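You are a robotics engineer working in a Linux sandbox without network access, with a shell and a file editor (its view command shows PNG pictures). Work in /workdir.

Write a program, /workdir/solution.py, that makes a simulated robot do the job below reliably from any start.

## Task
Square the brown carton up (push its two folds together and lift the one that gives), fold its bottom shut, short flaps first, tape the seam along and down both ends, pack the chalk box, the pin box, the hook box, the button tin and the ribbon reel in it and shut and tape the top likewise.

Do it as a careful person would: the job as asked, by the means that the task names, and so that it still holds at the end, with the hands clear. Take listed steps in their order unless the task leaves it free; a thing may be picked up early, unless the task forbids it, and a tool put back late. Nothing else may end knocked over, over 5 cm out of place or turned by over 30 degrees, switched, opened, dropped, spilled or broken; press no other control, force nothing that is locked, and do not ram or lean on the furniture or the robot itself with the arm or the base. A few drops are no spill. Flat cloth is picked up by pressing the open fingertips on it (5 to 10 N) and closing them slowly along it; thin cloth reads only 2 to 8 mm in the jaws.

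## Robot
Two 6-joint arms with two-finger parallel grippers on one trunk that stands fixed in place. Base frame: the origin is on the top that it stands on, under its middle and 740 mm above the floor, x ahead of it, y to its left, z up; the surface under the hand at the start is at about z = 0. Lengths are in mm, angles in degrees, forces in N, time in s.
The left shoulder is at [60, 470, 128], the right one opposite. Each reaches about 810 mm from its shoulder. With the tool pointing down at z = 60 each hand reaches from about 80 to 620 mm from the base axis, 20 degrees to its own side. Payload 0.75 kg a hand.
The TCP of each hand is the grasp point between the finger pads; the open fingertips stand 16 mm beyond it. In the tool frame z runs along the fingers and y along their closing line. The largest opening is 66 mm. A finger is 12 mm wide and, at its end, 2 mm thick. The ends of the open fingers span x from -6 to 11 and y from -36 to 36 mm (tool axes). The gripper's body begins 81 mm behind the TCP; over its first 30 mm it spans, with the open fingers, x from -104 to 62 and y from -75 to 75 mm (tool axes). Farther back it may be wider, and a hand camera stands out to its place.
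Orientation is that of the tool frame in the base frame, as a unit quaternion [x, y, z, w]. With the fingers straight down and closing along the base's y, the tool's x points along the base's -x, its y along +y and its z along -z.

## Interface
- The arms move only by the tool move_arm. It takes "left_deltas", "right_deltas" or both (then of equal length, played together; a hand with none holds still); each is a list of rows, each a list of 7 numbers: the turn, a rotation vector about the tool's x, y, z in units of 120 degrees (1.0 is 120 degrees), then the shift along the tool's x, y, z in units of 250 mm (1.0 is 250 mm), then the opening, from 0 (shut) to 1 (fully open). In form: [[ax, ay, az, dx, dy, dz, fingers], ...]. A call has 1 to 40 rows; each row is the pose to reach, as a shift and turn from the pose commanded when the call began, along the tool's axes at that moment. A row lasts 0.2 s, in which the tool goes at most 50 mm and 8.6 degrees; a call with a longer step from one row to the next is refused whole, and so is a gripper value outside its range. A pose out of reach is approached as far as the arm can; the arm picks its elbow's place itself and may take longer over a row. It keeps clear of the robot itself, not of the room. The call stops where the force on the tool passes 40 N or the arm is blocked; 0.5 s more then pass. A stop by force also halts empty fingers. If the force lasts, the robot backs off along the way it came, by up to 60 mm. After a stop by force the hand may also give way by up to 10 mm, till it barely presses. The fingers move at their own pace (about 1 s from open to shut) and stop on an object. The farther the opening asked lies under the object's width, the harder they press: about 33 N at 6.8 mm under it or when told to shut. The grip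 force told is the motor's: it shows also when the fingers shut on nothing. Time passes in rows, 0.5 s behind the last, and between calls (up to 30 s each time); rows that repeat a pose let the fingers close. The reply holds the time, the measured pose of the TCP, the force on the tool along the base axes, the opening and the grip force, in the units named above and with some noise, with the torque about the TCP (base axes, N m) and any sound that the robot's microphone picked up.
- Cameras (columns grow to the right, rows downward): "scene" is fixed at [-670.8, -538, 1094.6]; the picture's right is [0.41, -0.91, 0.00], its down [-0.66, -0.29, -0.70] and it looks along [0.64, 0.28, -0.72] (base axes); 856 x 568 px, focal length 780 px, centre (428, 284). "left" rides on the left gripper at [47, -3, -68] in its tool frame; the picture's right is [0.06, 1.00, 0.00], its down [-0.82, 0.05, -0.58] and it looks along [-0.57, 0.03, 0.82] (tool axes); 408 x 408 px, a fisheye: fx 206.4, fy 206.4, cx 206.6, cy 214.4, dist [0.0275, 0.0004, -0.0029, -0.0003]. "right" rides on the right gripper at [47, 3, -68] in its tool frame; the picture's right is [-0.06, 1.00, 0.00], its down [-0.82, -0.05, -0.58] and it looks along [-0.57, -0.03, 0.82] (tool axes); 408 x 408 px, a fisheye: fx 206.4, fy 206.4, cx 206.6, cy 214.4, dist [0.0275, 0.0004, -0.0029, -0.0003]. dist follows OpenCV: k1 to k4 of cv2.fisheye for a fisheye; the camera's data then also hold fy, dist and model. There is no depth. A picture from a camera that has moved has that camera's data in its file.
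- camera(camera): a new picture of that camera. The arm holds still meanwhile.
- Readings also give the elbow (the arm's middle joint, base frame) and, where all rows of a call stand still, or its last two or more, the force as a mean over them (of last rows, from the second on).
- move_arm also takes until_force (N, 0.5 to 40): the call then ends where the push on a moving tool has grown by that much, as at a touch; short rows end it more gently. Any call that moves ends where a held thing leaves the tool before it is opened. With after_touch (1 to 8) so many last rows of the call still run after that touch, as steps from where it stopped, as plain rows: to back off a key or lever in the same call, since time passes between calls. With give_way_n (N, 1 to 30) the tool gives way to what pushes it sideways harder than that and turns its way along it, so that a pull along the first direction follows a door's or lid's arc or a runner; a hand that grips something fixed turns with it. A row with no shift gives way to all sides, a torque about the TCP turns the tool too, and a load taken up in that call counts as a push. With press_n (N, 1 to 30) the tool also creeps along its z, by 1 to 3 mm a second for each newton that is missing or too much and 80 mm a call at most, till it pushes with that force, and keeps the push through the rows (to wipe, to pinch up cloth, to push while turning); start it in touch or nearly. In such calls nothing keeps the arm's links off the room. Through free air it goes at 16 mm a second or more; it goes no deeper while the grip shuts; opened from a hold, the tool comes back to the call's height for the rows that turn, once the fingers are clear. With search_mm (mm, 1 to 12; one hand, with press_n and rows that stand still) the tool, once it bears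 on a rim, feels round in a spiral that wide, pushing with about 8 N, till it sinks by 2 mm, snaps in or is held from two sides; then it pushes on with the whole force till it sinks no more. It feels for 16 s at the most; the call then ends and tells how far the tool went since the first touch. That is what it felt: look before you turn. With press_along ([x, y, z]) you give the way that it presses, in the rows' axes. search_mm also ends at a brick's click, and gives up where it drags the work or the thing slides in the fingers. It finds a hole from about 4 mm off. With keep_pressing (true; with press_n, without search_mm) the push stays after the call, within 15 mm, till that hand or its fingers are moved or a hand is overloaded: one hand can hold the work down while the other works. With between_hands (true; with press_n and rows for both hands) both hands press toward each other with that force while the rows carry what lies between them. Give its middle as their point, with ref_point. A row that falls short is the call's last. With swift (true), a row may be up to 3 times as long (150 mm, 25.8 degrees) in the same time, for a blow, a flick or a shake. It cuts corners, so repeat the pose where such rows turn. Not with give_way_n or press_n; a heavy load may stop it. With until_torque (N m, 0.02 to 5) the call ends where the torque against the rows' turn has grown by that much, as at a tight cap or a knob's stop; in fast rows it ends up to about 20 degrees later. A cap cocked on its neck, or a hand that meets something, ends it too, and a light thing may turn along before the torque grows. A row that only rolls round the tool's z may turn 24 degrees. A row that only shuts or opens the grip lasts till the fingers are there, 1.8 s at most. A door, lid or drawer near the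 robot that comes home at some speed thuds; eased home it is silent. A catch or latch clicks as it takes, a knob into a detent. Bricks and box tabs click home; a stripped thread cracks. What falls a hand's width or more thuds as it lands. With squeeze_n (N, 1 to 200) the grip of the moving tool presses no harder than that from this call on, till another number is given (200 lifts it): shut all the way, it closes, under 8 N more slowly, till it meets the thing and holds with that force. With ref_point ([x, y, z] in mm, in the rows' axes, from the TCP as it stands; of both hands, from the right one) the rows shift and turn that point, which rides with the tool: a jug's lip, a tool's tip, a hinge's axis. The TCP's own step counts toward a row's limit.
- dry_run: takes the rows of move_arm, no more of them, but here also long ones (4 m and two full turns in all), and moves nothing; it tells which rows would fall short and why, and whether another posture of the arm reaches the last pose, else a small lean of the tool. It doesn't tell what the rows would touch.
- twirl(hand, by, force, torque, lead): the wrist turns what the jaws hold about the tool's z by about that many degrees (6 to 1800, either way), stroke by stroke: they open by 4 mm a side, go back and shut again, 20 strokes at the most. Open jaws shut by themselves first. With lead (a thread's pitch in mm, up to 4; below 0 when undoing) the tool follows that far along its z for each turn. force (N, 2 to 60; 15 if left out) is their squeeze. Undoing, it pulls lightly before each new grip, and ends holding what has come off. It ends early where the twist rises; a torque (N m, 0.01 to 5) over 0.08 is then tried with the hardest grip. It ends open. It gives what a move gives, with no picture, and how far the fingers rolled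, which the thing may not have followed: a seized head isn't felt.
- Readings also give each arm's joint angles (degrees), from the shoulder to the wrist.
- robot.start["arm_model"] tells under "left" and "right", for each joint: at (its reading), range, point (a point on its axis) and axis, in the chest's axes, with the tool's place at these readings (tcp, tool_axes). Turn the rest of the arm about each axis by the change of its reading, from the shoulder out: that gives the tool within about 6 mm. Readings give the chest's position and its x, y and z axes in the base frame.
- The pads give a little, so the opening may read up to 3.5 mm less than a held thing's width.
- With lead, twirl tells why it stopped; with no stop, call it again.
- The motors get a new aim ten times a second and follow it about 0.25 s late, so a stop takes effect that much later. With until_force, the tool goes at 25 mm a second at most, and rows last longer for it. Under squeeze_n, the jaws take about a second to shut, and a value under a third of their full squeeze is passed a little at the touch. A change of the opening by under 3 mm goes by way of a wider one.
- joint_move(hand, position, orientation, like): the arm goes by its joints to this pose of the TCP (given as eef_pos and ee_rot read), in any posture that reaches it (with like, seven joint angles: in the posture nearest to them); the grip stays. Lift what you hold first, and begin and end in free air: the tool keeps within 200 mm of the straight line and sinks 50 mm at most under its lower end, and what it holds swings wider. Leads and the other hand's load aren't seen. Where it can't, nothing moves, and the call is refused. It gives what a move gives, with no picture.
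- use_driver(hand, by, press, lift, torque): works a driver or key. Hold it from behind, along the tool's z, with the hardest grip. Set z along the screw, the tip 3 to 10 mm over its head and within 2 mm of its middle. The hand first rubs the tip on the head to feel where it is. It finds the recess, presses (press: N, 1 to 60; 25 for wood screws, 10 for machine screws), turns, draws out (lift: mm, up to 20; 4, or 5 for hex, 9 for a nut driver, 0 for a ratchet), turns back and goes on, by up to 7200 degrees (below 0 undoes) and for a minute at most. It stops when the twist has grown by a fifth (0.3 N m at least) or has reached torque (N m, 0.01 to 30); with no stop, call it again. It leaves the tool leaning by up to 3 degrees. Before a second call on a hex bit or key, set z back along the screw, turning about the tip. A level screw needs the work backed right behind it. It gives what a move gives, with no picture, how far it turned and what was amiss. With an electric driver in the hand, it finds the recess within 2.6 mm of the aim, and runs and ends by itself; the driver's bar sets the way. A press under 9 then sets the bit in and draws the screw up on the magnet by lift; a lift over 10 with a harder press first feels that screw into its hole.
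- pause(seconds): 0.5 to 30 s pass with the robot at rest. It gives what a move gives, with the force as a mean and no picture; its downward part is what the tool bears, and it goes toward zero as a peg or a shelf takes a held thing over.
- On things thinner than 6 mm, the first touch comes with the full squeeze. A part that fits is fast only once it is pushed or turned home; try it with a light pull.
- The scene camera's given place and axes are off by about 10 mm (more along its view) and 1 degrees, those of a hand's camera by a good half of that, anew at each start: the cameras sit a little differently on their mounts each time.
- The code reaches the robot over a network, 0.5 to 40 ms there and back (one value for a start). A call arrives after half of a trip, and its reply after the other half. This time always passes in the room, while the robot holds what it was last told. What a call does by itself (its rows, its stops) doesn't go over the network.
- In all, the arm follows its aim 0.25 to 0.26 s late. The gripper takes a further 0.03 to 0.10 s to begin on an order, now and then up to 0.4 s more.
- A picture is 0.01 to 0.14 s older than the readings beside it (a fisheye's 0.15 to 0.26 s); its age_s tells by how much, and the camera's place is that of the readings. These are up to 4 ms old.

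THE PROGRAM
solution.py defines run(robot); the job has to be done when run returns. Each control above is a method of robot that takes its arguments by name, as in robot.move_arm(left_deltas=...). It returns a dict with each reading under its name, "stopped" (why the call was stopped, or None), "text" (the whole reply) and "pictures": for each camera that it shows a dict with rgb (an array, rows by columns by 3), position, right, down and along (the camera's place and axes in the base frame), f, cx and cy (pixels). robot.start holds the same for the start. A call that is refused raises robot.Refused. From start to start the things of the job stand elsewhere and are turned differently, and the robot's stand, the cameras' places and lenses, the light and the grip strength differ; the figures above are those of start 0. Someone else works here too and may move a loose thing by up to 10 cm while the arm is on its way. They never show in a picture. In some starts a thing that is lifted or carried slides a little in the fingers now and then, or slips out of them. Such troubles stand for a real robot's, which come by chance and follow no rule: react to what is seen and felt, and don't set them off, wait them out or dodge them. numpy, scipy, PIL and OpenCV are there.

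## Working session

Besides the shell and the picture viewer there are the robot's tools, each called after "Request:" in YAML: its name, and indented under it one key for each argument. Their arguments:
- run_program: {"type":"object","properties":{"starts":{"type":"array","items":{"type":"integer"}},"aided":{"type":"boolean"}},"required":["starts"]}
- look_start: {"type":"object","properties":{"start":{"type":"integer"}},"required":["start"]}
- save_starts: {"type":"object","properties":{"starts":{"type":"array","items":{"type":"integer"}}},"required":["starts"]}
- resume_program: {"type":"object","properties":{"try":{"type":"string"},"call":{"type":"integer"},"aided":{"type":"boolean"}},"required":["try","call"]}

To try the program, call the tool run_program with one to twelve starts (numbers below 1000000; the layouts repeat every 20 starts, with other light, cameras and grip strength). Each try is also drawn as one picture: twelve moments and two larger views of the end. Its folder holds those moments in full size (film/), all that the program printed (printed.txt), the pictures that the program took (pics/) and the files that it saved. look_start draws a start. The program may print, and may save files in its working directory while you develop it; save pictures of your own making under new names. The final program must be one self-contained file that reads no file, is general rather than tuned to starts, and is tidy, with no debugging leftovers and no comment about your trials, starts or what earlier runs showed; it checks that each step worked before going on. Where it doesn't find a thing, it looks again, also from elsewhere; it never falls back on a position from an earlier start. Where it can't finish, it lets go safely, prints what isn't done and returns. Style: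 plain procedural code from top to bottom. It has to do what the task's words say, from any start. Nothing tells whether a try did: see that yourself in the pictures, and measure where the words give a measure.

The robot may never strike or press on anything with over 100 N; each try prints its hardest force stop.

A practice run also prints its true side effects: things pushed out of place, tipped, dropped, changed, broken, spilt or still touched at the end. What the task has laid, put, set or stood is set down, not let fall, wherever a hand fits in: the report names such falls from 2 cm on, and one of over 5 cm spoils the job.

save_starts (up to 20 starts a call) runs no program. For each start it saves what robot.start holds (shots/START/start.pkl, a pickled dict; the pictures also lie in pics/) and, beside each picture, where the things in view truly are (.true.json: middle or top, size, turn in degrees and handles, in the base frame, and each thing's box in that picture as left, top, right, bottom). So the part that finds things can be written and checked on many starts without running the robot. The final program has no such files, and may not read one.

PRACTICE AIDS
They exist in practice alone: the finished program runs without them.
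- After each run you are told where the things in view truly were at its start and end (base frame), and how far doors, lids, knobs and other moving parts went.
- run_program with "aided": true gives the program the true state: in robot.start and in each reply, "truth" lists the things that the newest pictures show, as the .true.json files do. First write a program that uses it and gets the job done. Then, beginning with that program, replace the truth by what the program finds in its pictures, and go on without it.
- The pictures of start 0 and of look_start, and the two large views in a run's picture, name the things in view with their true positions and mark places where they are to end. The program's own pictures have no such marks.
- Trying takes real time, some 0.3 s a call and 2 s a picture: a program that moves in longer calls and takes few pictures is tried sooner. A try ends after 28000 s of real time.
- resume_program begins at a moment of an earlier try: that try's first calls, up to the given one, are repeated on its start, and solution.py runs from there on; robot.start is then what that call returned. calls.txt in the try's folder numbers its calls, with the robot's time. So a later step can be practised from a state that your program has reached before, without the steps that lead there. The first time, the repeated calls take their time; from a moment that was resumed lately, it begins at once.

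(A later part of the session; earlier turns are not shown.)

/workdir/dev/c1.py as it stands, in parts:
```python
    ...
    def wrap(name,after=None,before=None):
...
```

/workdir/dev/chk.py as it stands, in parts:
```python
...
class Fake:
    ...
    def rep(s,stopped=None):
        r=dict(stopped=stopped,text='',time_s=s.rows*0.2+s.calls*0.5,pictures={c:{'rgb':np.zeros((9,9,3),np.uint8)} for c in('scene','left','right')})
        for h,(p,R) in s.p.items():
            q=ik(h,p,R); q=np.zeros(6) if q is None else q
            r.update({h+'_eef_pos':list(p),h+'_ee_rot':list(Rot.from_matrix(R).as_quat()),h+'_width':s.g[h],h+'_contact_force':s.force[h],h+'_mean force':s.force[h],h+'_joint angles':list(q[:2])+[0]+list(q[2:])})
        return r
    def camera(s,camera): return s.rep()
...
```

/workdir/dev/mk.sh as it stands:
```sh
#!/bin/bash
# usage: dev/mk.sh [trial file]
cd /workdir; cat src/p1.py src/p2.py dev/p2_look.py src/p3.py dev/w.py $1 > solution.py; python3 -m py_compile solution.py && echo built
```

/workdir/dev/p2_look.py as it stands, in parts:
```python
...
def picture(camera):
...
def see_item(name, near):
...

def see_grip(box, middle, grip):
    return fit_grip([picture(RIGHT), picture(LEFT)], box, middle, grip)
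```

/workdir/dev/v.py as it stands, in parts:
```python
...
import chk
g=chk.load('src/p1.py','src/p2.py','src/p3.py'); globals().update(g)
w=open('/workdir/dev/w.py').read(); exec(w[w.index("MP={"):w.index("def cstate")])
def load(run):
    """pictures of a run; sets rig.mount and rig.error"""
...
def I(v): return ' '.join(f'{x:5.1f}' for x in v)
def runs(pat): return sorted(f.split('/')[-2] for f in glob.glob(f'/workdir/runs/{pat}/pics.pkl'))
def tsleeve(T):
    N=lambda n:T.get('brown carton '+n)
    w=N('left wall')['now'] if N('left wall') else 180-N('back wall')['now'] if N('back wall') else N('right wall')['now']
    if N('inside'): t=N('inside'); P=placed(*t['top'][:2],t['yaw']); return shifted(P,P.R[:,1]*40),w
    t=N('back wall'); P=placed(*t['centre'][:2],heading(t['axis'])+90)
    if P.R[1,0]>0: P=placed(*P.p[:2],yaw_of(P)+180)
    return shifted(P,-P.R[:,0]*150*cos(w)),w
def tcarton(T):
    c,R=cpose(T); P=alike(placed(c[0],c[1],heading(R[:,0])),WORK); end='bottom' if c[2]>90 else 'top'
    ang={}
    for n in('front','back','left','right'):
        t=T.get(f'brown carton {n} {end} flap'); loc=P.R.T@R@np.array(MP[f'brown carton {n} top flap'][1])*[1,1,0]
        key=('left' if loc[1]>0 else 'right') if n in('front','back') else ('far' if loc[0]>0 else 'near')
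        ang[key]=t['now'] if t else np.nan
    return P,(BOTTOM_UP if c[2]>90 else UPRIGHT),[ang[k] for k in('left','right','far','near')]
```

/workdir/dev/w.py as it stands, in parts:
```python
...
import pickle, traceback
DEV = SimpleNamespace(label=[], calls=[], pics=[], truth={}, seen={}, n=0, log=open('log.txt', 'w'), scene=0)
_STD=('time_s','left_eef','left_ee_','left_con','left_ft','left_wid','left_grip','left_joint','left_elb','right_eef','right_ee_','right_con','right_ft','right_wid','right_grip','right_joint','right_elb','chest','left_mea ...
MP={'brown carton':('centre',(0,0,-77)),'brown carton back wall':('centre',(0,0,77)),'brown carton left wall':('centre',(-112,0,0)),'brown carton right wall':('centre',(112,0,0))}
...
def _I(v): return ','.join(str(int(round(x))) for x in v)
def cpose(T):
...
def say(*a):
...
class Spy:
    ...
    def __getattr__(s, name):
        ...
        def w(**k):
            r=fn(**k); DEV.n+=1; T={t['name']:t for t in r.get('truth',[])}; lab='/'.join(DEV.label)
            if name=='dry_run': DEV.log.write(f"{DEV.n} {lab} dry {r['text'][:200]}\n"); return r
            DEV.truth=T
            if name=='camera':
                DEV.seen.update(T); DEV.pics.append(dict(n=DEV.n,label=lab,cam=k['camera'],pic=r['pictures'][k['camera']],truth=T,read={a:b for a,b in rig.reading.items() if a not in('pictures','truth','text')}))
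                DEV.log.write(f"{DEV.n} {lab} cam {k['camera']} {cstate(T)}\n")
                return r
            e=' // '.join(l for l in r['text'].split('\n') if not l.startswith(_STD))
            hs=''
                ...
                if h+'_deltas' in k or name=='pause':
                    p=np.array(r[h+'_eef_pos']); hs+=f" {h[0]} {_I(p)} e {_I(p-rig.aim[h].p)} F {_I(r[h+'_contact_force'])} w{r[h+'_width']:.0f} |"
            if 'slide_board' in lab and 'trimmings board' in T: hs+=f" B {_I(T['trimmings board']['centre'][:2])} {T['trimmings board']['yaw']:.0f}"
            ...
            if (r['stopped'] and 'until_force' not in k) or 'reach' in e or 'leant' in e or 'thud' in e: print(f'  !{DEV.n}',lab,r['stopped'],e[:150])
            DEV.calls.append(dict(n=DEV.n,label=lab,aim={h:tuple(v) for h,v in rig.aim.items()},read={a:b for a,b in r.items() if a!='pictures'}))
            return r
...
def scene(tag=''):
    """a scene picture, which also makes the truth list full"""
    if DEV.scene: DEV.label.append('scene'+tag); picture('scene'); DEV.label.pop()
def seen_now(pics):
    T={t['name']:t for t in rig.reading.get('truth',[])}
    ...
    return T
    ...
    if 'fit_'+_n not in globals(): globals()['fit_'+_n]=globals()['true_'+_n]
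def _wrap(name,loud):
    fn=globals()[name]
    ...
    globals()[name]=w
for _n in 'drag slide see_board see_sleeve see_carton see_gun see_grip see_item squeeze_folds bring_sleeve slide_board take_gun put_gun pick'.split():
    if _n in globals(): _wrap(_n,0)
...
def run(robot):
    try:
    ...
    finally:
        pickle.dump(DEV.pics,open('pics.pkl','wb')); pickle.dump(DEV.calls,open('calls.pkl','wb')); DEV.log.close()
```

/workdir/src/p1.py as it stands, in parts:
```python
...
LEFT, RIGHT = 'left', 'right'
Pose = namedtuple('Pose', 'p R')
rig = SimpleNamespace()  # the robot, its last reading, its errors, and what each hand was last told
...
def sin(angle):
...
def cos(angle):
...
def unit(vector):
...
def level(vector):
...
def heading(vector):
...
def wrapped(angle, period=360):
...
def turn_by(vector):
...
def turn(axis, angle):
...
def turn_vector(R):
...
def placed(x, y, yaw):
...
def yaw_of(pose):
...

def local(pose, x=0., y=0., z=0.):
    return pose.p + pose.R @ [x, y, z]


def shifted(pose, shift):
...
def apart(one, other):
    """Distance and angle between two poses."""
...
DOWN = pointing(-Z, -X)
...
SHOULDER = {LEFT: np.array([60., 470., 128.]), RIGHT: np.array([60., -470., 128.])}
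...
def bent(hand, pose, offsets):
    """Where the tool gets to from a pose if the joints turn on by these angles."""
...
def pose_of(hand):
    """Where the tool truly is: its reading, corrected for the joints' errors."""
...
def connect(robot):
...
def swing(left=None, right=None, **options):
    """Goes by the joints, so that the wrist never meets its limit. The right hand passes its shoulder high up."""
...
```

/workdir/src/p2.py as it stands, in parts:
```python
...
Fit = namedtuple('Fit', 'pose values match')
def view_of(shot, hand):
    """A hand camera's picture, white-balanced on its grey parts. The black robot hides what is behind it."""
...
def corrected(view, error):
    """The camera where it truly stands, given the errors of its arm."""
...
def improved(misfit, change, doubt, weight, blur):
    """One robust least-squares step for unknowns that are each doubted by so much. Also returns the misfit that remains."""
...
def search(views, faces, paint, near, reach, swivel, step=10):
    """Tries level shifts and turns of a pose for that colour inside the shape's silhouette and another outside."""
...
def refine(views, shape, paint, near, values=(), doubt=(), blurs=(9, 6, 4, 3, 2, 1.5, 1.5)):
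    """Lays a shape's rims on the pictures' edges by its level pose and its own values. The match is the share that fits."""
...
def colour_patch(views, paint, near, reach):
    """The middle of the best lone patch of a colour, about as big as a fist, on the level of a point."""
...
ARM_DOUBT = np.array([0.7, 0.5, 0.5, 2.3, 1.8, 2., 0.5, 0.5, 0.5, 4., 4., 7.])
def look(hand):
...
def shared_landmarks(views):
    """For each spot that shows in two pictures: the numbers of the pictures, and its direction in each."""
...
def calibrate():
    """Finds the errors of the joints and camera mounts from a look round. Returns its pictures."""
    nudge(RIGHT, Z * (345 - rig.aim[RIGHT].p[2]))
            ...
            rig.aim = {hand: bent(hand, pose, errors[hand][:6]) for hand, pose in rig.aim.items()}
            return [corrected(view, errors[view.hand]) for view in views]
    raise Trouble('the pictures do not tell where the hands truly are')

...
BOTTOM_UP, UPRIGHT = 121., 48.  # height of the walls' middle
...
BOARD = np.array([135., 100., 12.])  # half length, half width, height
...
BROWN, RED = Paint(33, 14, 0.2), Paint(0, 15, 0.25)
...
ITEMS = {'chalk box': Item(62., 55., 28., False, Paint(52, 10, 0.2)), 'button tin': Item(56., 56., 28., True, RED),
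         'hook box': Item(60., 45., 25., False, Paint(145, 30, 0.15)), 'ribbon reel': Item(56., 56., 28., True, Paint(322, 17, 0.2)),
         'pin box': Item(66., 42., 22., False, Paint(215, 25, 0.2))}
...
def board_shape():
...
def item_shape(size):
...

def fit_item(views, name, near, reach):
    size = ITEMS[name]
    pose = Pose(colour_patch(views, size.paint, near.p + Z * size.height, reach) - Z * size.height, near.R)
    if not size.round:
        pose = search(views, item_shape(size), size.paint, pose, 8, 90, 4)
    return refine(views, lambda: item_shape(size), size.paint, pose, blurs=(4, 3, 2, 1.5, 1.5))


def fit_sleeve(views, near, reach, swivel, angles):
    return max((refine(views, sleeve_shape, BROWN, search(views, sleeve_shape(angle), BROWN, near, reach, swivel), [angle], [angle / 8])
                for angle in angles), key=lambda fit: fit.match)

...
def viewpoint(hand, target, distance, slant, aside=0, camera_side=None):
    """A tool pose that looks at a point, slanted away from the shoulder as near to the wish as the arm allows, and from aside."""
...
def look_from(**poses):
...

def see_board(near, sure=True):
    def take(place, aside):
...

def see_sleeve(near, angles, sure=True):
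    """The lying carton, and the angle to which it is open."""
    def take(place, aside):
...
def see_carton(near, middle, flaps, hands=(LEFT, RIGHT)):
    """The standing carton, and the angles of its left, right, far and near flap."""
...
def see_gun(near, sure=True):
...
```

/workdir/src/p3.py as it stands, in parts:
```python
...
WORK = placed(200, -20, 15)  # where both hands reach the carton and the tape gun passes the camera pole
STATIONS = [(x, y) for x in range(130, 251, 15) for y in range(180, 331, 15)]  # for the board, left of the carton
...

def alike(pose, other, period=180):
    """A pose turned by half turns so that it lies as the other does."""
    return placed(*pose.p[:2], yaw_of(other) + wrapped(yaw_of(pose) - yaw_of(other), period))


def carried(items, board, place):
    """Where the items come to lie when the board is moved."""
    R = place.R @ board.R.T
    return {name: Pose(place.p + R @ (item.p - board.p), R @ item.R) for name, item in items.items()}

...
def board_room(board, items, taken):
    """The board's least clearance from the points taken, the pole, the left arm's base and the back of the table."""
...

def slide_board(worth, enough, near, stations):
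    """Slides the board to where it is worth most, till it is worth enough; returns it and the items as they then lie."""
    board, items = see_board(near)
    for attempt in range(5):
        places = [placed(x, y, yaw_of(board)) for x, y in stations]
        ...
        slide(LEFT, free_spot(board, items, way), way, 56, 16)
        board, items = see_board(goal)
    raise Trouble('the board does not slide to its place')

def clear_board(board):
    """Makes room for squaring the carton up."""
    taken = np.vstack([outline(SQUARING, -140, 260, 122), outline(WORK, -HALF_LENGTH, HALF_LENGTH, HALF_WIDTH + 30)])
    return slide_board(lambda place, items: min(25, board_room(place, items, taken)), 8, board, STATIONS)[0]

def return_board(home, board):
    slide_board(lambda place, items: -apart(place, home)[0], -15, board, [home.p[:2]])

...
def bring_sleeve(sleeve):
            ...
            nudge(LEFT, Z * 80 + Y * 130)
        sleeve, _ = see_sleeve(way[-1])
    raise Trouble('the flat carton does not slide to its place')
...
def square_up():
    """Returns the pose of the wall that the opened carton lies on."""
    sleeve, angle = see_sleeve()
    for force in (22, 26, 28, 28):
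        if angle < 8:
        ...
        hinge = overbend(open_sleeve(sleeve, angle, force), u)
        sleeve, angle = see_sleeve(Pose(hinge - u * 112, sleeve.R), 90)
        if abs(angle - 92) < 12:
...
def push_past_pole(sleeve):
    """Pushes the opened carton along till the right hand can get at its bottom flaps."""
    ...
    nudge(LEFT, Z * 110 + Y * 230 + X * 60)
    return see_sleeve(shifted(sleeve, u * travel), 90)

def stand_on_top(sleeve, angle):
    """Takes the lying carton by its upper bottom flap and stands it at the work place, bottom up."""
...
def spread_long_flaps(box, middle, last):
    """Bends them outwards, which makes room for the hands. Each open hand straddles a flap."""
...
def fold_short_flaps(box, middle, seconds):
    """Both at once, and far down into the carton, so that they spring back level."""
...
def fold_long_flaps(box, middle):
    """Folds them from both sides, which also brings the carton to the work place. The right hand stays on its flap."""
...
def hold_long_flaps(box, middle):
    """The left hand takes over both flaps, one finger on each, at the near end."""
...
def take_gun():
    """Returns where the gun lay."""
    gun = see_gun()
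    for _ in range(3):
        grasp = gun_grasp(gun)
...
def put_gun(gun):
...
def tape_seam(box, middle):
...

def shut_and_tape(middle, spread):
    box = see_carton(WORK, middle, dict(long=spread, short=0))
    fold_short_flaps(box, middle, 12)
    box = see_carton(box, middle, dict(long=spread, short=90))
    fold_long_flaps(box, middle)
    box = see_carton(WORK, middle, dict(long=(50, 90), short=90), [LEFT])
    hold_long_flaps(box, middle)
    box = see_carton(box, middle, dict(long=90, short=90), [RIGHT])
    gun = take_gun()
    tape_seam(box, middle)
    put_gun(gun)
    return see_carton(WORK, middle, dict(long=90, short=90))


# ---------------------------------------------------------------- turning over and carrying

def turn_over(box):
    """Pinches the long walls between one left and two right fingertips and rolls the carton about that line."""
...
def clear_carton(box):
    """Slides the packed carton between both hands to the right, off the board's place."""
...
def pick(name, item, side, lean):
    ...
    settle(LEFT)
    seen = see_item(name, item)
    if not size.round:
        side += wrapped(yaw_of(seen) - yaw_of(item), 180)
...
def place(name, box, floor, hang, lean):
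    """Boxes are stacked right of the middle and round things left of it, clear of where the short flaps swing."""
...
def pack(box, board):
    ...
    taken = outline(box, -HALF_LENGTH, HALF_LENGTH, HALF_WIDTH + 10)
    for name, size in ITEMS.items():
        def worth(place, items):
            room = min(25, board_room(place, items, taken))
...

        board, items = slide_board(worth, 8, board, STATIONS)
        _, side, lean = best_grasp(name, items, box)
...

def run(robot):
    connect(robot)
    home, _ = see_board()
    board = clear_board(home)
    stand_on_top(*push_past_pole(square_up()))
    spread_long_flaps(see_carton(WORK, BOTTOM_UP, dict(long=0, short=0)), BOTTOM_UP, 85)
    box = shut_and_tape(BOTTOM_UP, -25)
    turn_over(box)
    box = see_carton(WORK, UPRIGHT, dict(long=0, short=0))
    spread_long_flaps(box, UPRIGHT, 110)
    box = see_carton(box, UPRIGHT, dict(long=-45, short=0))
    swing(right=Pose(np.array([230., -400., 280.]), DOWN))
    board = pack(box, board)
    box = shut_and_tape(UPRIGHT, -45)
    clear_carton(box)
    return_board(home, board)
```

View /tmp/s.png

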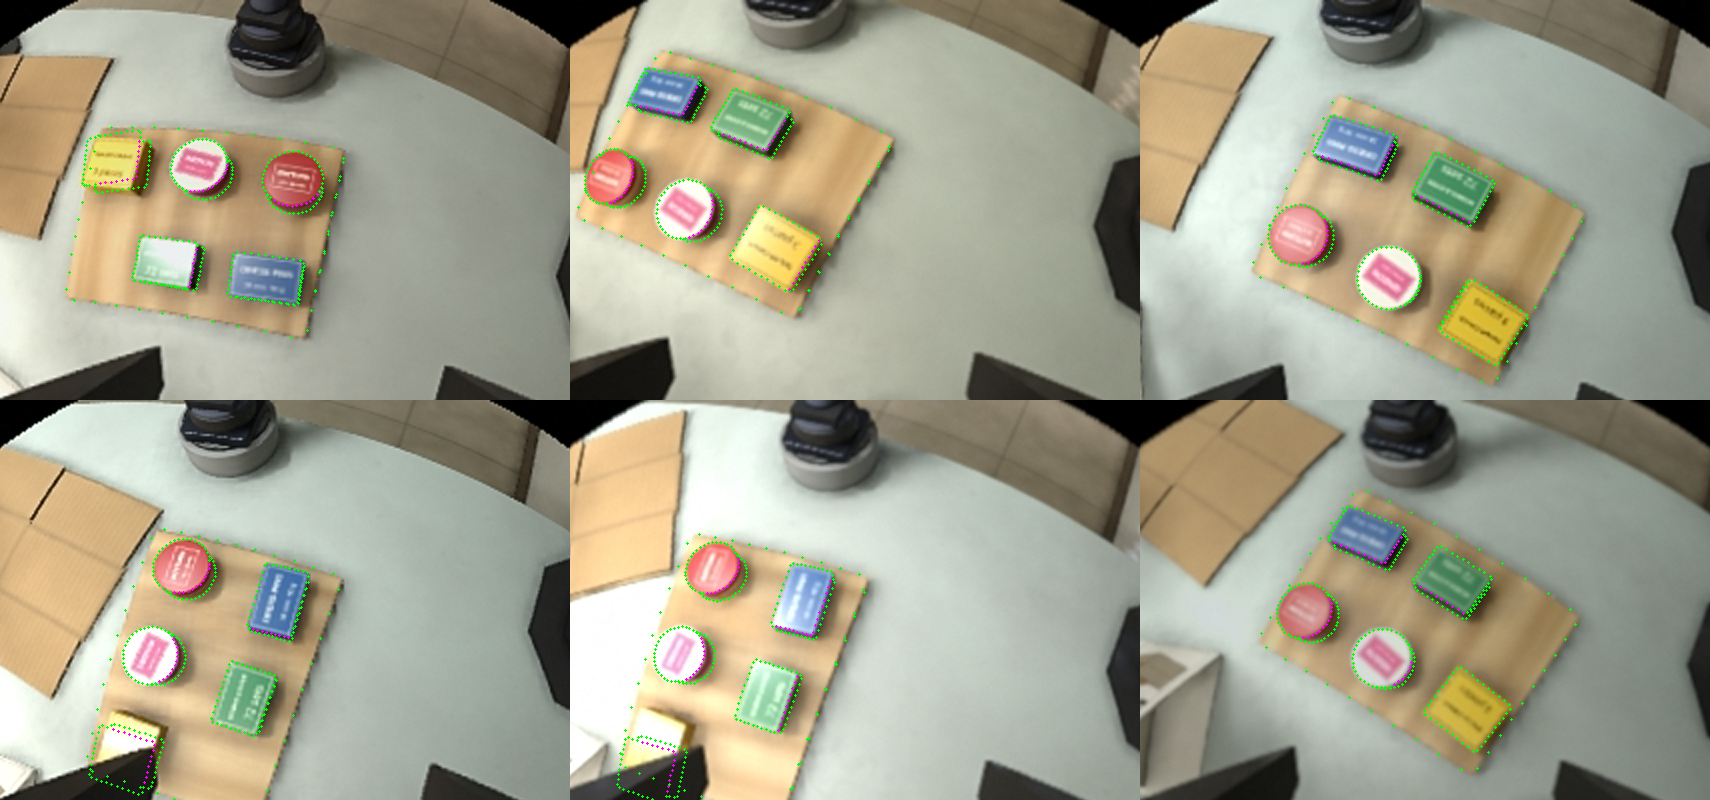

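```bash
cd /workdir; cat > /tmp/a.py <<'EOF'
import sys; sys.path.insert(0,'/workdir/dev')
from v import *
def cor(view,e):
    v=corrected(view,e[:12]); Rb=turn_by(np.r_[e[15:17],0]); s=SHOULDER[view.hand]
    return v._replace(p=s+Rb@(v.p-s)+e[12:15],R=Rb@v.R)
def solve(views,pd,extra,x0):
    pairs,directions=pd
    def misfit(change):
        cameras = [cor(view, change[:17] if view.hand == LEFT else change[17:]) for view in views]
        places, axes = np.array([camera.p for camera in cameras])[pairs], np.array([camera.R for camera in cameras])[pairs]
        rays = np.einsum('nvij,nvj->nvi', axes, directions)
        planes = np.cross((places[:, 1] - places[:, 0])[:, None], rays)
        return views[0].focal[0] * (planes[:, 0] * rays[:, 1]).sum(axis=1) / np.linalg.norm(planes, axis=(1, 2))
    change=x0
    for blur in (1.5,1,0.7,0.7): change,gaps=improved(misfit,change,np.tile(np.r_[ARM_DOUBT,extra],2),0.6,blur)
    return change,gaps
for r in runs('056*'):
    E=load(r); er=dict(rig.error); T={}
    for e in E: T.update(e['truth'])
    raw=[view_of(e['pic'],e['cam']) for e in E[:28]]; vs=[raw[2*i+k] for i in (1,2,3,4,5,7,8,9,10,12) for k in (0,1)]; pd=shared_landmarks(vs); cross=pd[0].sum(1)%2==1
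    b=T['trimmings board']; B=placed(*b['centre'][:2],b['yaw']); print(r)
    for extra in ([1e-3]*5,[3,3,3,1e-3,1e-3],[3,3,3,.3,.3]):
        x,gaps=solve(vs,pd,extra,np.r_[er[LEFT],np.zeros(5),er[RIGHT],np.zeros(5)]); out=[]
        for i in (8,18,9,19):
            v=cor(raw[i],x[:17] if i%2==0 else x[17:]); f=refine([v],lambda z:[a+Z*z for a in board_shape()],BROWN,B,[0],[10],blurs=(6,4,3,2,1.5,1.5)); out.append(I(np.r_[f.pose.p[:2]-B.p[:2],f.values]))
        print('  ',np.median(np.abs(gaps)).round(3),np.median(np.abs(gaps[cross])).round(3),I(x[[0,17]]),'|',I(x[12:17]),'|',I(x[29:]),'||',' | '.join(out))
EOF
python3 /tmp/a.py
```

```text
056_start0
   0.22 0.43  -0.6  -1.2 |  -0.0   0.0   0.0  -0.0   0.0 |   0.0  -0.0  -0.0   0.0  -0.0 ||   3.6  -3.3  -1.6 |   3.6  -3.0  -1.3 |   4.0   0.1  -1.8 |   3.1   0.4  -2.2
   0.221 0.417  -0.6  -1.0 |  -0.5   2.0   0.5  -0.0   0.0 |   0.5  -2.0  -0.5   0.0  -0.0 ||   3.1  -1.1  -0.9 |   2.9  -1.1  -1.1 |   3.2  -1.5  -2.2 |   2.6  -1.1  -2.2
   0.215 0.393  -0.6  -1.0 |  -0.4   2.0   0.3  -0.2   0.2 |   0.4  -2.0  -0.3   0.1  -0.2 ||   2.4  -1.5  -0.9 |   2.3  -1.4  -0.2 |   2.4  -1.5  -2.9 |   2.1  -1.0  -3.2
056_start23
   0.212 0.622   0.7  -0.5 |  -0.0   0.0  -0.0   0.0  -0.0 |   0.0  -0.0   0.0  -0.0   0.0 ||   0.4   2.1   0.3 |   0.5   2.0   1.2 |   0.6   1.5  -1.5 |   0.9   1.9  -2.6
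   0.211 0.572   0.6  -0.4 |  -1.1  -0.3  -1.2   0.0  -0.0 |   1.1   0.3   1.2  -0.0   0.0 ||   0.4   1.9  -0.3 |   0.6   1.9   0.9 |   0.5   1.7  -1.2 |   0.8   2.3  -2.3
   0.209 0.498   0.6  -0.4 |  -1.2  -0.3  -0.7   0.2  -0.1 |   1.2   0.3   0.7  -0.1   0.1 ||   0.6   2.3  -1.5 |   0.8   2.0  -0.9 |   1.1   1.7  -1.3 |   1.3   2.3  -2.1
056_start32
   0.228 0.58   0.1   0.8 |   0.0  -0.0  -0.0   0.0   0.0 |  -0.0   0.0   0.0   0.0  -0.0 ||   1.9   4.9  -0.9 |   2.0   4.7  -2.1 |   1.5   4.3  -4.4 |   1.7   7.1  -6.3
   0.223 0.539   0.3   0.7 |   0.5  -0.3  -2.1   0.0   0.0 |  -0.5   0.3   2.1   0.0  -0.0 ||   1.8   3.8  -1.7 |   2.1   3.5  -2.8 |   1.3   4.7  -4.2 |   1.5   7.1  -5.6
   0.223 0.541   0.3   0.7 |   0.5  -0.3  -1.4   0.1  -0.0 |  -0.5   0.3   1.4   0.2   0.0 ||   1.6   4.2  -1.5 |   2.1   3.9  -2.6 |   1.3   4.7  -3.2 |   1.6   6.7  -4.0
056_start38
   0.234 0.81   0.0  -0.2 |  -0.0   0.0  -0.0   0.0   0.0 |   0.0  -0.0   0.0   0.0  -0.0 ||  -1.2   0.2  -3.1 |  -1.4  -1.2  -4.0 |  -0.8  -1.0  -2.6 |  -1.2   1.7  -4.1
   0.234 0.796   0.0  -0.2 |  -0.2   0.7  -0.2  -0.0   0.0 |   0.2  -0.7   0.2   0.0  -0.0 ||  -1.2   0.8  -3.2 |  -1.4  -0.5  -3.8 |  -0.9  -1.5  -2.7 |  -1.4   1.0  -3.8
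   0.233 0.807   0.0  -0.1 |  -0.2   0.7  -0.2  -0.0   0.0 |   0.2  -0.7   0.2   0.0  -0.0 ||  -1.4   0.7  -3.2 |  -1.5  -0.6  -3.9 |  -1.2  -1.4  -2.5 |  -1.5   1.1  -3.8
056_start45
   0.287 1.027  -0.4  -1.1 |  -0.0   0.0   0.0  -0.0  -0.0 |   0.0  -0.0  -0.0  -0.0   0.0 ||  -0.2  -5.1  -2.4 |   0.1  -4.3  -0.7 |  -1.2   2.3  -0.6 |   0.3   1.8  -1.2
   0.286 0.978  -0.5  -1.1 |  -0.6   1.1   1.1  -0.0  -0.0 |   0.6  -1.1  -1.1  -0.0   0.0 ||  -0.2  -3.8  -2.3 |  -0.0  -3.5  -0.9 |  -1.0   1.6  -1.0 |   0.5   1.1  -1.7
   0.286 1.067  -0.5  -1.1 |  -0.6   1.1  -0.0  -0.0  -0.1 |   0.6  -1.1   0.0   0.0   0.1 ||   0.1  -3.8  -3.0 |   0.3  -3.2  -1.4 |  -1.5   1.7  -0.1 |   0.0   1.3  -0.9
056_start7
   0.245 1.218   0.3  -0.1 |  -0.0   0.0  -0.0  -0.0   0.0 |   0.0  -0.0   0.0   0.0  -0.0 ||   1.4  -2.8  -3.0 |   1.5  -3.0  -2.7 |   1.3  -4.4   0.6 |   2.7  -2.3  -0.3
   0.244 1.219   0.3  -0.1 |  -0.4   0.3  -0.6  -0.0   0.0 |   0.4  -0.3   0.6   0.0  -0.0 ||   1.2  -2.3  -3.2 |   1.3  -2.8  -3.5 |   1.2  -4.7   0.8 |   2.5  -2.3  -0.6
   0.241 1.148   0.3  -0.0 |  -0.4   0.1   0.2  -0.1   0.2 |   0.4  -0.1  -0.2   0.1  -0.2 ||   1.1  -2.9  -1.7 |   1.1  -3.3  -2.0 |   0.8  -4.2  -0.4 |   2.3  -2.3  -1.0
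```

```bash
cd /workdir; python3 - <<'EOF'
s=open('src/p2.py').read()
a=s.index('def fit_item'); b=s.index('def fit_sleeve')
s=s[:a]+'''def fit_item(views, name, near, reach):
    size = ITEMS[name]
    starts = [Pose(colour_patch(views, size.paint, near.p + Z * size.height, reach) - Z * size.height, near.R)]
    if not size.round:
        pose = search(views, item_shape(size), size.paint, starts[0], 8, 90, 4)
        starts = [pose, Pose(pose.p, turn(Z, 90) @ pose.R)]
    return max((refine(views, lambda: item_shape(size), size.paint, pose, blurs=(6, 4, 3, 2, 1.5, 1.5)) for pose in starts),
               key=lambda fit: fit.match)


'''+s[b:]
a=s.index('def see_board'); b=s.index('def see_sleeve')
s=s[:a]+'''def look_down_on(place, aside, distance=300):
    """Two pictures by the left hand, as a shiny top may glare in one."""
    return (look_from(left=viewpoint(LEFT, place.p, distance, -10, aside))
            + look_from(left=viewpoint(LEFT, place.p, distance, 10, aside + 15, X + Y)))


def on_board(board, point):
    return (np.abs((point - board.p) @ board.R)[:2] < BOARD[:2]).all()


def see_goods(near, names, sure=True):
    """The board, and the named items on or beside it."""
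    found, views = see('board', look_down_on, fit_board, near, sure)
    board, items = alike(found.pose, near), {}
    for name in names:
        def fit(pictures, place, reach, swivel=0):
            item = fit_item(pictures, name, Pose(level(place.p) + Z * BOARD[2], place.R), reach)
            return item if on_board(board, item.pose.p) else fit_item(pictures, name, shifted(item.pose, -Z * BOARD[2]), 20)

        found = fit(views, board, 240)
        if found.match < 0.55:
            found, _ = see(name, lambda place, aside: look_down_on(place, aside, 220), fit, found.pose if found.match > 0.3 else board)
        items[name] = found.pose
    return board, items


'''+s[b:]
s+='''

def see_grip(box, middle, grip):
    look(RIGHT)
    look(LEFT)
    return grip
'''
open('src/p2.py','w').write(s)

s=open('src/p3.py').read()
a=s.index('def alike'); b=s.index('def carried')
al=s[a:b]; s=s[:a]+s[b:]
p=open('src/p1.py').read(); p=p.replace('def local(',al.replace(', period=180','').replace(', period)',', 180)')+'def local('); open('src/p1.py','w').write(p)
s=s.replace("return {name: Pose(place.p + R @ (item.p - board.p), R @ item.R) for name, item in items.items()}",
 "return {name: Pose(place.p + R @ (item.p - board.p), R @ item.R) if item.p[2] > 0 else item for name, item in items.items()}")
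s=s.replace('''def slide_board(worth, enough, near, stations):''','''def slide_board(board, items, worth, enough, stations):''')
s=s.replace("    board, items = see_board(near)\n","")
s=s.replace("board, items = see_board(goal)","board, items = see_goods(goal, items)")
s=s.replace("def clear_board(board):","def clear_board(board, items):")
s=s.replace("return slide_board(lambda place, items: min(25, board_room(place, items, taken)), 8, board, STATIONS)[0]","return slide_board(board, items, lambda place, goods: min(25, board_room(place, goods, taken)), 8, STATIONS)[0]")
s=s.replace("slide_board(lambda place, items: -apart(place, home)[0], -15, board, [home.p[:2]])","slide_board(*see_goods(board, []), lambda place, items: -apart(place, home)[0], -15, [home.p[:2]])")
s=s.replace("sleeve, _ = see_sleeve(way[-1])","sleeve, _ = see_sleeve(way[-1], [2])")
s=s.replace("    sleeve, angle = see_sleeve()\n","    sleeve, angle = see_sleeve(placed(150, -270, -100), [2], sure=False)\n")
s=s.replace("see_sleeve(Pose(hinge - u * 112, sleeve.R), 90)","see_sleeve(Pose(hinge - u * 112, sleeve.R), [90, 55, 25, 2])")
s=s.replace("see_sleeve(shifted(sleeve, u * travel), 90)","see_sleeve(shifted(sleeve, u * travel), [85])")
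s=s.replace("    gun = see_gun()\n","    gun = see_gun(placed(50, -680, 0), sure=False)\n")
s=s.replace("    seen = see_item(name, item)\n","    seen = fit_item([look(LEFT)], name, item, 20).pose\n")
a=s.index('def shut_and_tape'); b=s.index('# ---------------------------------------------------------------- turning over')
s=s[:a]+'''def shut_and_tape(middle, spread):
    box, _ = see_carton(WORK, middle, (spread, spread, 0, 0))
    fold_short_flaps(box, middle, 12)
    box, _ = see_carton(box, middle, (spread, spread, 92, 92))
    fold_long_flaps(box, middle)
    box, _ = see_carton(WORK, middle, (50, 88, 92, 92), [LEFT])
    hold_long_flaps(box, middle)
    box, _ = see_carton(box, middle, (88, 88, 92, 92), [RIGHT])
    gun = take_gun()
    tape_seam(box, middle)
    put_gun(gun)
    return see_carton(WORK, middle, (88, 88, 92, 92))[0]


'''+s[b:]
s=s.replace('''    for name, size in ITEMS.items():
        def worth(place, items):''','''    for count, (name, size) in enumerate(ITEMS.items()):
        def worth(place, items):''')
s=s.replace("board, items = slide_board(worth, 8, board, STATIONS)","board, items = slide_board(*see_goods(board, list(ITEMS)[count:]), worth, 8, STATIONS)")
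a=s.index('def run(robot)')
s=s[:a]+'''def run(robot):
    connect(robot)
    calibrate()
    home, items = see_goods(placed(240, 100, 0), ITEMS, sure=False)
    board = clear_board(home, items)
    stand_on_top(*push_past_pole(square_up()))
    spread_long_flaps(see_carton(WORK, BOTTOM_UP, (0, 0, 0, 0))[0], BOTTOM_UP, 85)
    box = shut_and_tape(BOTTOM_UP, -30)
    turn_over(box)
    box, _ = see_carton(WORK, UPRIGHT, (-8, -8, -8, -8))
    spread_long_flaps(box, UPRIGHT, 110)
    box, _ = see_carton(box, UPRIGHT, (-45, -45, -8, -8))
    swing(right=Pose(np.array([230., -400., 280.]), DOWN))
    board = pack(box, board)
    box = shut_and_tape(UPRIGHT, -45)
    clear_carton(box)
    return_board(home, board)
'''
open('src/p3.py','w').write(s)
s=open('src/p2.py').read()
s=s.replace('''mounts from a look round. Returns its pictures."""''','''mounts from a look round."""''').replace("            return [corrected(view, errors[view.hand]) for view in views]\n","            return\n")
open('src/p2.py','w').write(s)

w=open('dev/w.py').read()
a=w.index('def seen_now'); b=w.index('def _wrap')
w=w[:a]+'''def tsleeve(T):
    N=lambda n:T.get('brown carton '+n)
    w=N('left wall')['now'] if N('left wall') else 180-N('back wall')['now'] if N('back wall') else N('right wall')['now']
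    if N('inside'): t=N('inside'); P=placed(*t['top'][:2],t['yaw']); return shifted(P,P.R[:,1]*40),w
    t=N('back wall'); P=placed(*t['centre'][:2],heading(t['axis'])+90)
    if P.R[1,0]>0: P=placed(*P.p[:2],yaw_of(P)+180)
    return shifted(P,-P.R[:,0]*150*cos(w)),w
def tcarton(T):
    c,R=cpose(T); P=alike(placed(c[0],c[1],heading(R[:,0])),WORK); end='bottom' if c[2]>90 else 'top'
    ang={}
    for n in('front','back','left','right'):
        t=T.get(f'brown carton {n} {end} flap'); loc=P.R.T@R@np.array(MP[f'brown carton {n} top flap'][1])*[1,1,0]
        key=('left' if loc[1]>0 else 'right') if n in('front','back') else ('far' if loc[0]>0 else 'near')
        ang[key]=t['now'] if t else np.nan
    return P,np.array([ang[k] for k in('left','right','far','near')])
def tthing(T,name):
    if name=='board': t=T['trimmings board']; return placed(*t['centre'][:2],t['yaw'])
    if name=='tape gun': t=T['red tape gun']; return placed(*t['handles'][0][:2],t['yaw'])
    t=T[name]; return shifted(placed(*t['centre'][:2],t['yaw']),Z*round(t['foot_top_z'][0]/12)*12)
def gun_now(T,b):
    t=T['red tape gun']; H=np.array(t['handles'][0]); e=unit(np.array(t['centre'])-H); y=unit(np.cross(-b,e)); k=np.arctan2(17,94)
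    Xg=e*np.cos(k)-y*np.sin(k); Yg=e*np.sin(k)+y*np.cos(k); return H+236*Xg-34*Yg,Xg
#ENDHELP
def seen_now(n):
    T=dict(DEV.truth)
    for e in DEV.pics[-n:]: T.update(e['truth'])
    return T
def note(*a): DEV.log.write('>> '+' '.join(str(x) for x in a)+'\\n')
def _err(P,Q,rnd=False): return np.r_[(P.p-Q.p)[:2],0 if rnd else wrapped(yaw_of(P)-yaw_of(Q),180)]
_see=see
def see(name,take,fit,near,sure=True):
    n0=len(DEV.pics); DEV.fits.append(dict(name=name,n0=n0,near=tuple(near),sure=sure,label='/'.join(DEV.label)))
    try: f,views=_see(name,take,fit,near,sure)
    except Trouble:
        if not DEV.fix or not rig.robot.start.get('truth'): raise
        say('  NOT SEEN',name); f,views=Fit(Pose(near.p+X*999,near.R),np.zeros(5),0),take(near,0)
    DEV.fits[-1].update(n1=len(DEV.pics),nv=len(views),fit=(tuple(f.pose),f.values,f.match))
    try:
        T=seen_now(len(views)); tv=[]
        if name!='carton': P=tthing(T,name)
        elif 'see_sleeve' in DEV.label: P,w=tsleeve(T); tv=[w]
        else: P,ang=tcarton(T); tv=np.r_[T.get('brown carton left wall',{'now':90})['now']-90,ang]
        e=_err(f.pose,P,name in ITEMS and ITEMS[name].round); bad=np.linalg.norm(e[:2])>(18 if name=='tape gun' else 11) or abs(e[2])>5
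        (say if bad else note)(f"  {DEV.n} see {name} err {_I(e)} m{f.match:.2f} pics {len(DEV.pics)-n0} val {_I(f.values)} true {' '.join(f'{x:.0f}' for x in tv)}"+' BAD'*int(bad))
        if bad and DEV.fix: f=Fit(P if name=='tape gun' or 'see_sleeve' in DEV.label else alike(P,near),np.nan_to_num(tv),1)
    except Exception as x: note('  no truth',name,f'm{f.match:.2f}',repr(x))
    return f,views
_fit_item=fit_item
def fit_item(views,name,near,reach):
    f=_fit_item(views,name,near,reach)
    try:
        P=tthing(seen_now(len(views)),name); e=_err(f.pose,P,ITEMS[name].round); bad=(np.linalg.norm(e[:2])>9 or abs(e[2])>6)
        (say if bad and f.match>0.5 else note)(f"  {DEV.n} item {name} err {_I(e)} m{f.match:.2f}"+' BAD'*int(bad))
    except Exception: pass
    return f
_see_grip=see_grip
def see_grip(box,middle,grip):
    g=_see_grip(box,middle,grip)
    try:
        a,b=box.R[:,0],box.R[:,1]; P,Xg=gun_now(seen_now(2),b); p,R=pose_of(RIGHT)
        Rg=turn(b,-np.degrees(np.arcsin(Xg@a)))@np.column_stack([-Z,a,-b]); t=Pose(R.T@(P-p),R.T@Rg)
        say('  grip true',_I(t.p),_I(turn_vector(grip.R.T@t.R)),'seen',_I(g.p),_I(turn_vector(grip.R.T@g.R)))
        if DEV.fix>1: return t
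    except Exception as x: note('no grip truth',repr(x))
    return g
_calibrate=calibrate
def calibrate():
    _calibrate(); note('cal',*[np.round(e,1).tolist() for e in rig.error.values()]); save_rig()
def save_rig(): pickle.dump(({h:tuple(m) for h,m in rig.mount.items()},rig.error),open('rig.pkl','wb'))
def resume(run,n):
    """state of the program after call n of an earlier run"""
    m,rig.error=pickle.load(open(f'/workdir/runs/{run}/rig.pkl','rb')); rig.mount={h:Pose(*v) for h,v in m.items()}; save_rig()
    c=[c for c in pickle.load(open(f'/workdir/runs/{run}/calls.pkl','rb')) if c['n']<=n][-1]
    rig.aim={h:Pose(*v) for h,v in c['aim'].items()}; rig.opening=c['opening']; DEV.n=n
'''+w[b:]
w=w.replace("scene=0)","scene=0, fits=[], fix=2)")
w=w.replace("picture('scene')","rig.robot.camera(camera='scene')")
w=w.replace("p=np.array(r[h+'_eef_pos']); hs+=","p=bent(h,Pose(np.array(r[h+'_eef_pos']),Rotation.from_quat(r[h+'_ee_rot']).as_matrix()),rig.error[h][:6]).p; hs+=")
w=w.replace("aim={h:tuple(v) for h,v in rig.aim.items()},","aim={h:tuple(v) for h,v in rig.aim.items()},opening=dict(rig.opening),")
w=w.replace("'drag slide see_board see_sleeve","'calibrate drag slide see_goods see_sleeve")
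w=w.replace("pickle.dump(DEV.calls,","pickle.dump(DEV.fits,open('fits.pkl','wb')); pickle.dump(DEV.calls,")
open('dev/w.py','w').write(w)
v=open('dev/v.py').read(); v=v[:v.index('def tsleeve')].replace('''w.index("def cstate")])''','''w.index("def cstate")]); exec(w[w.index("def tsleeve"):w.index("#ENDHELP")])''')
open('dev/v.py','w').write(v)
EOF
sed -i 's# dev/p2_look.py##' dev/mk.sh; cat dev/c1.py; grep -n "resume\|S.cmd\|rig.aim" dev/t1.py | head
```

```text
import sys; sys.path.insert(0,'/workdir/dev')
import chk,numpy as np,inspect
from lay import truth,R2
def setup(s,**over):
    g=chk.load('src/p1.py','src/p2.py','src/p3.py'); g.update(over); f=chk.Fake(); f.force={'left':[0,0,14],'right':[0,0,12]}; g['connect'](f); Pose=g['Pose']; placed=g['placed']; Z=g['Z']
    f.dry_run=lambda **k:{'text':''}
    T=truth(s); W=type('W',(),{})()
    if 'trimmings board' in T: b=T['trimmings board']; W.board=placed(*b['centre'][:2],b['yaw'])
    else:
        yaw=T['chalk box']['yaw']; P=np.array([T[n]['centre'][:2] for n in g['ITEMS']])@R2(yaw); W.board=placed(*(R2(yaw)@((P.max(0)+P.min(0))/2)),yaw)
    W.rel={n:Pose(W.board.R.T@(np.array(T[n]['centre'][:2]+[12])-W.board.p),W.board.R.T@g['turn'](Z,T[n]['yaw'])) for n in g['ITEMS']}
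    t=T['brown carton inside']; W.sleeve=placed(*(np.array(t['top'][:2])+R2(t['yaw'])@[0,40]),t['yaw']); W.angle=2
    t=T.get('red tape gun',dict(handles=[[60,-680]],yaw=0)); W.gun=placed(*t['handles'][0][:2],t['yaw'])
    g['fit_board']=lambda p,near:(W.board,{n:Pose(W.board.p+W.board.R@r.p,W.board.R@r.R) for n,r in W.rel.items()})
    g['fit_item']=lambda p,n,near:near
    def fs(p,near,angle): return (near,89) if angle>50 else (W.sleeve,2)
    g['fit_sleeve']=fs; g['fit_carton']=lambda p,near,m,fl:near; g['fit_gun']=lambda p,near:W.gun; g['fit_grip']=lambda p,b,m,grip:grip
    def wrap(name,after=None,before=None):
        fn=g[name]
        def w(*a,**k):
            old=f.label; f.label=name+(':'+a[0] if name in('pick','place') else '')+('^' if getattr(W,'top',0) and 'p' != name[0] else '')
            if before: before(*a)
            r=fn(*a,**k); f.label=old
            if after: after(*a)
            return r
        g[name]=w
    def dragged(hand,spot,way,*_):
        if hand=='left': W.board=way[-1]; W.slides=getattr(W,'slides',0)+1
        elif spot[2]>30: W.gun=way[-1]
        else: W.sleeve=way[-1]
    wrap('slide',dragged); wrap('drag',lambda w,f_:setattr(W,'sleeve',g['SQUARING']) if len(w)==2 else 0); wrap('pick',lambda n,*a:W.rel.pop(n))
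    ah=np.array([0.588,0,0.809]); Rg=np.column_stack([ah,[0,-1,0],np.cross(ah,[0,-1,0])])
    wrap('take_gun',lambda:f.extra.update(right=(chk.GUN-[50,0,0])@Rg.T)); wrap('put_gun',lambda *a:f.extra.clear())
    wrap('turn_over',lambda *a:setattr(W,'top',1))
    def sq(u,st,force):
        g['move'](right=g['shifted'](g['rig'].aim['right'],-u*32))
    g['squeeze_folds']=sq
    for n in 'see_board see_sleeve see_carton see_gun open_sleeve overbend push_past_pole stand_on_top fold_short_flaps spread_long_flaps fold_long_flaps hold_long_flaps tape_seam clear_carton place'.split(): wrap(n)
    return g,f,W
if __name__=='__main__':
    g,f,W=setup(int(sys.argv[1]))
    try: g['run'](f)
    finally: chk.report(f,True); print(f.calls,f.rep()['time_s'],W.slides)
```

```bash
cd /workdir; python3 - <<'EOF'
s=open('dev/c1.py').read()
a=s.index("    g['fit_board']="); b=s.index("    def wrap(")
s=s[:a]+'''    Fit=g['Fit']; g['look']=lambda h:None; g['arm_errors']=lambda v:(g['rig'].error,np.ones(2000,bool))
    g['fit_board']=lambda *a:Fit(W.board,[],1)
    g['fit_item']=lambda v,n,near,reach:Fit(Pose(W.board.p+W.board.R@W.rel[n].p,W.board.R@W.rel[n].R),[],1) if reach>20 else Fit(near,[],1)
    g['fit_sleeve']=lambda v,near,r,s,angles:Fit(near,[89],1) if angles[0]>50 else Fit(W.sleeve,[2],1)
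    g['fit_carton']=lambda v,near,r,s,m,fl,*a:Fit(near,np.r_[0,fl],1); g['fit_gun']=lambda *a:Fit(W.gun,[],1)
'''+s[b:]
s=s.replace("'see_board see_sleeve","'calibrate see_goods see_sleeve")
open('dev/c1.py','w').write(s)
s=open('dev/chk.py').read()
s=s.replace("{'rgb':np.zeros((9,9,3),np.uint8)}","dict(right=[1,0,0],down=[0,1,0],along=[0,0,1],position=[0,0,0])")
open('dev/chk.py','w').write(s)
EOF
python3 dev/c1.py 7; python3 dev/c1.py 0 | head -20
```

```text
calibrate q6 8 l#5[340, 235, 318]
see_goods 
drag hh 16 l#53[108, -136, 22]
see_sleeve 
 
open_sleeve 
overbend q6 10 r#91[92, -173, 254]
push_past_pole 
stand_on_top q6 4 r#99[-66, -173, 220]
see_carton 
spread_long_flaps 
fold_short_flaps 
fold_long_flaps wall 13 l#143[165, 149, 263]
hold_long_flaps 
see_gun 
take_gun 
tape_seam reach 3 r#167[304, 8, 365]; q6 9 r#162[51, -656, 299]; hh 10 l#169[116, -40, 193]
put_gun 
turn_over wall 13 l#201[173, 101, 199]; leaf -3 r#198[235, -103, 190]
see_carton^ 
spread_long_flaps^ 
see_goods^ 
pick:chalk box 
place:chalk box 
drag^ 
pick:button tin 
place:button tin reach 11 l#266[189, 0, 86]
pick:hook box 
place:hook box 
pick:ribbon reel 
place:ribbon reel 
pick:pin box 
place:pin box 
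fold_short_flaps^ 
fold_long_flaps^ wall 13 l#355[165, 149, 219]
hold_long_flaps^ pole 18 l#364[116, -40, 95]
see_gun^ 
take_gun^ 
tape_seam^ q6 9 r#375[51, -656, 299]; pole 9 r#386[-15, -78, 182]; leaf 11 r#380[352, 21, 235]; hh 10 l#382[116, -40, 120]
clear_carton^ 
431 880.5 4
calibrate q6 8 l#5[340, 235, 318]
see_goods reach 9 l#14[247, 29, 294]
drag leaf 5 l#22[262, -61, 15]; hh 15 l#72[147, -93, 32]
see_sleeve 
 
open_sleeve 
overbend q6 10 r#108[92, -173, 254]
push_past_pole 
stand_on_top q6 4 r#116[-66, -173, 220]
see_carton 
spread_long_flaps 
fold_short_flaps 
fold_long_flaps wall 13 l#160[165, 149, 263]
hold_long_flaps 
see_gun 
take_gun 
tape_seam reach 3 r#184[304, 8, 365]; hh 10 l#186[116, -40, 193]
put_gun 
turn_over wall 13 l#218[173, 101, 199]; leaf -3 r#215[235, -103, 190]
see_carton^ 
```

```bash
cd /workdir; dev/mk.sh
```

```text
built
```

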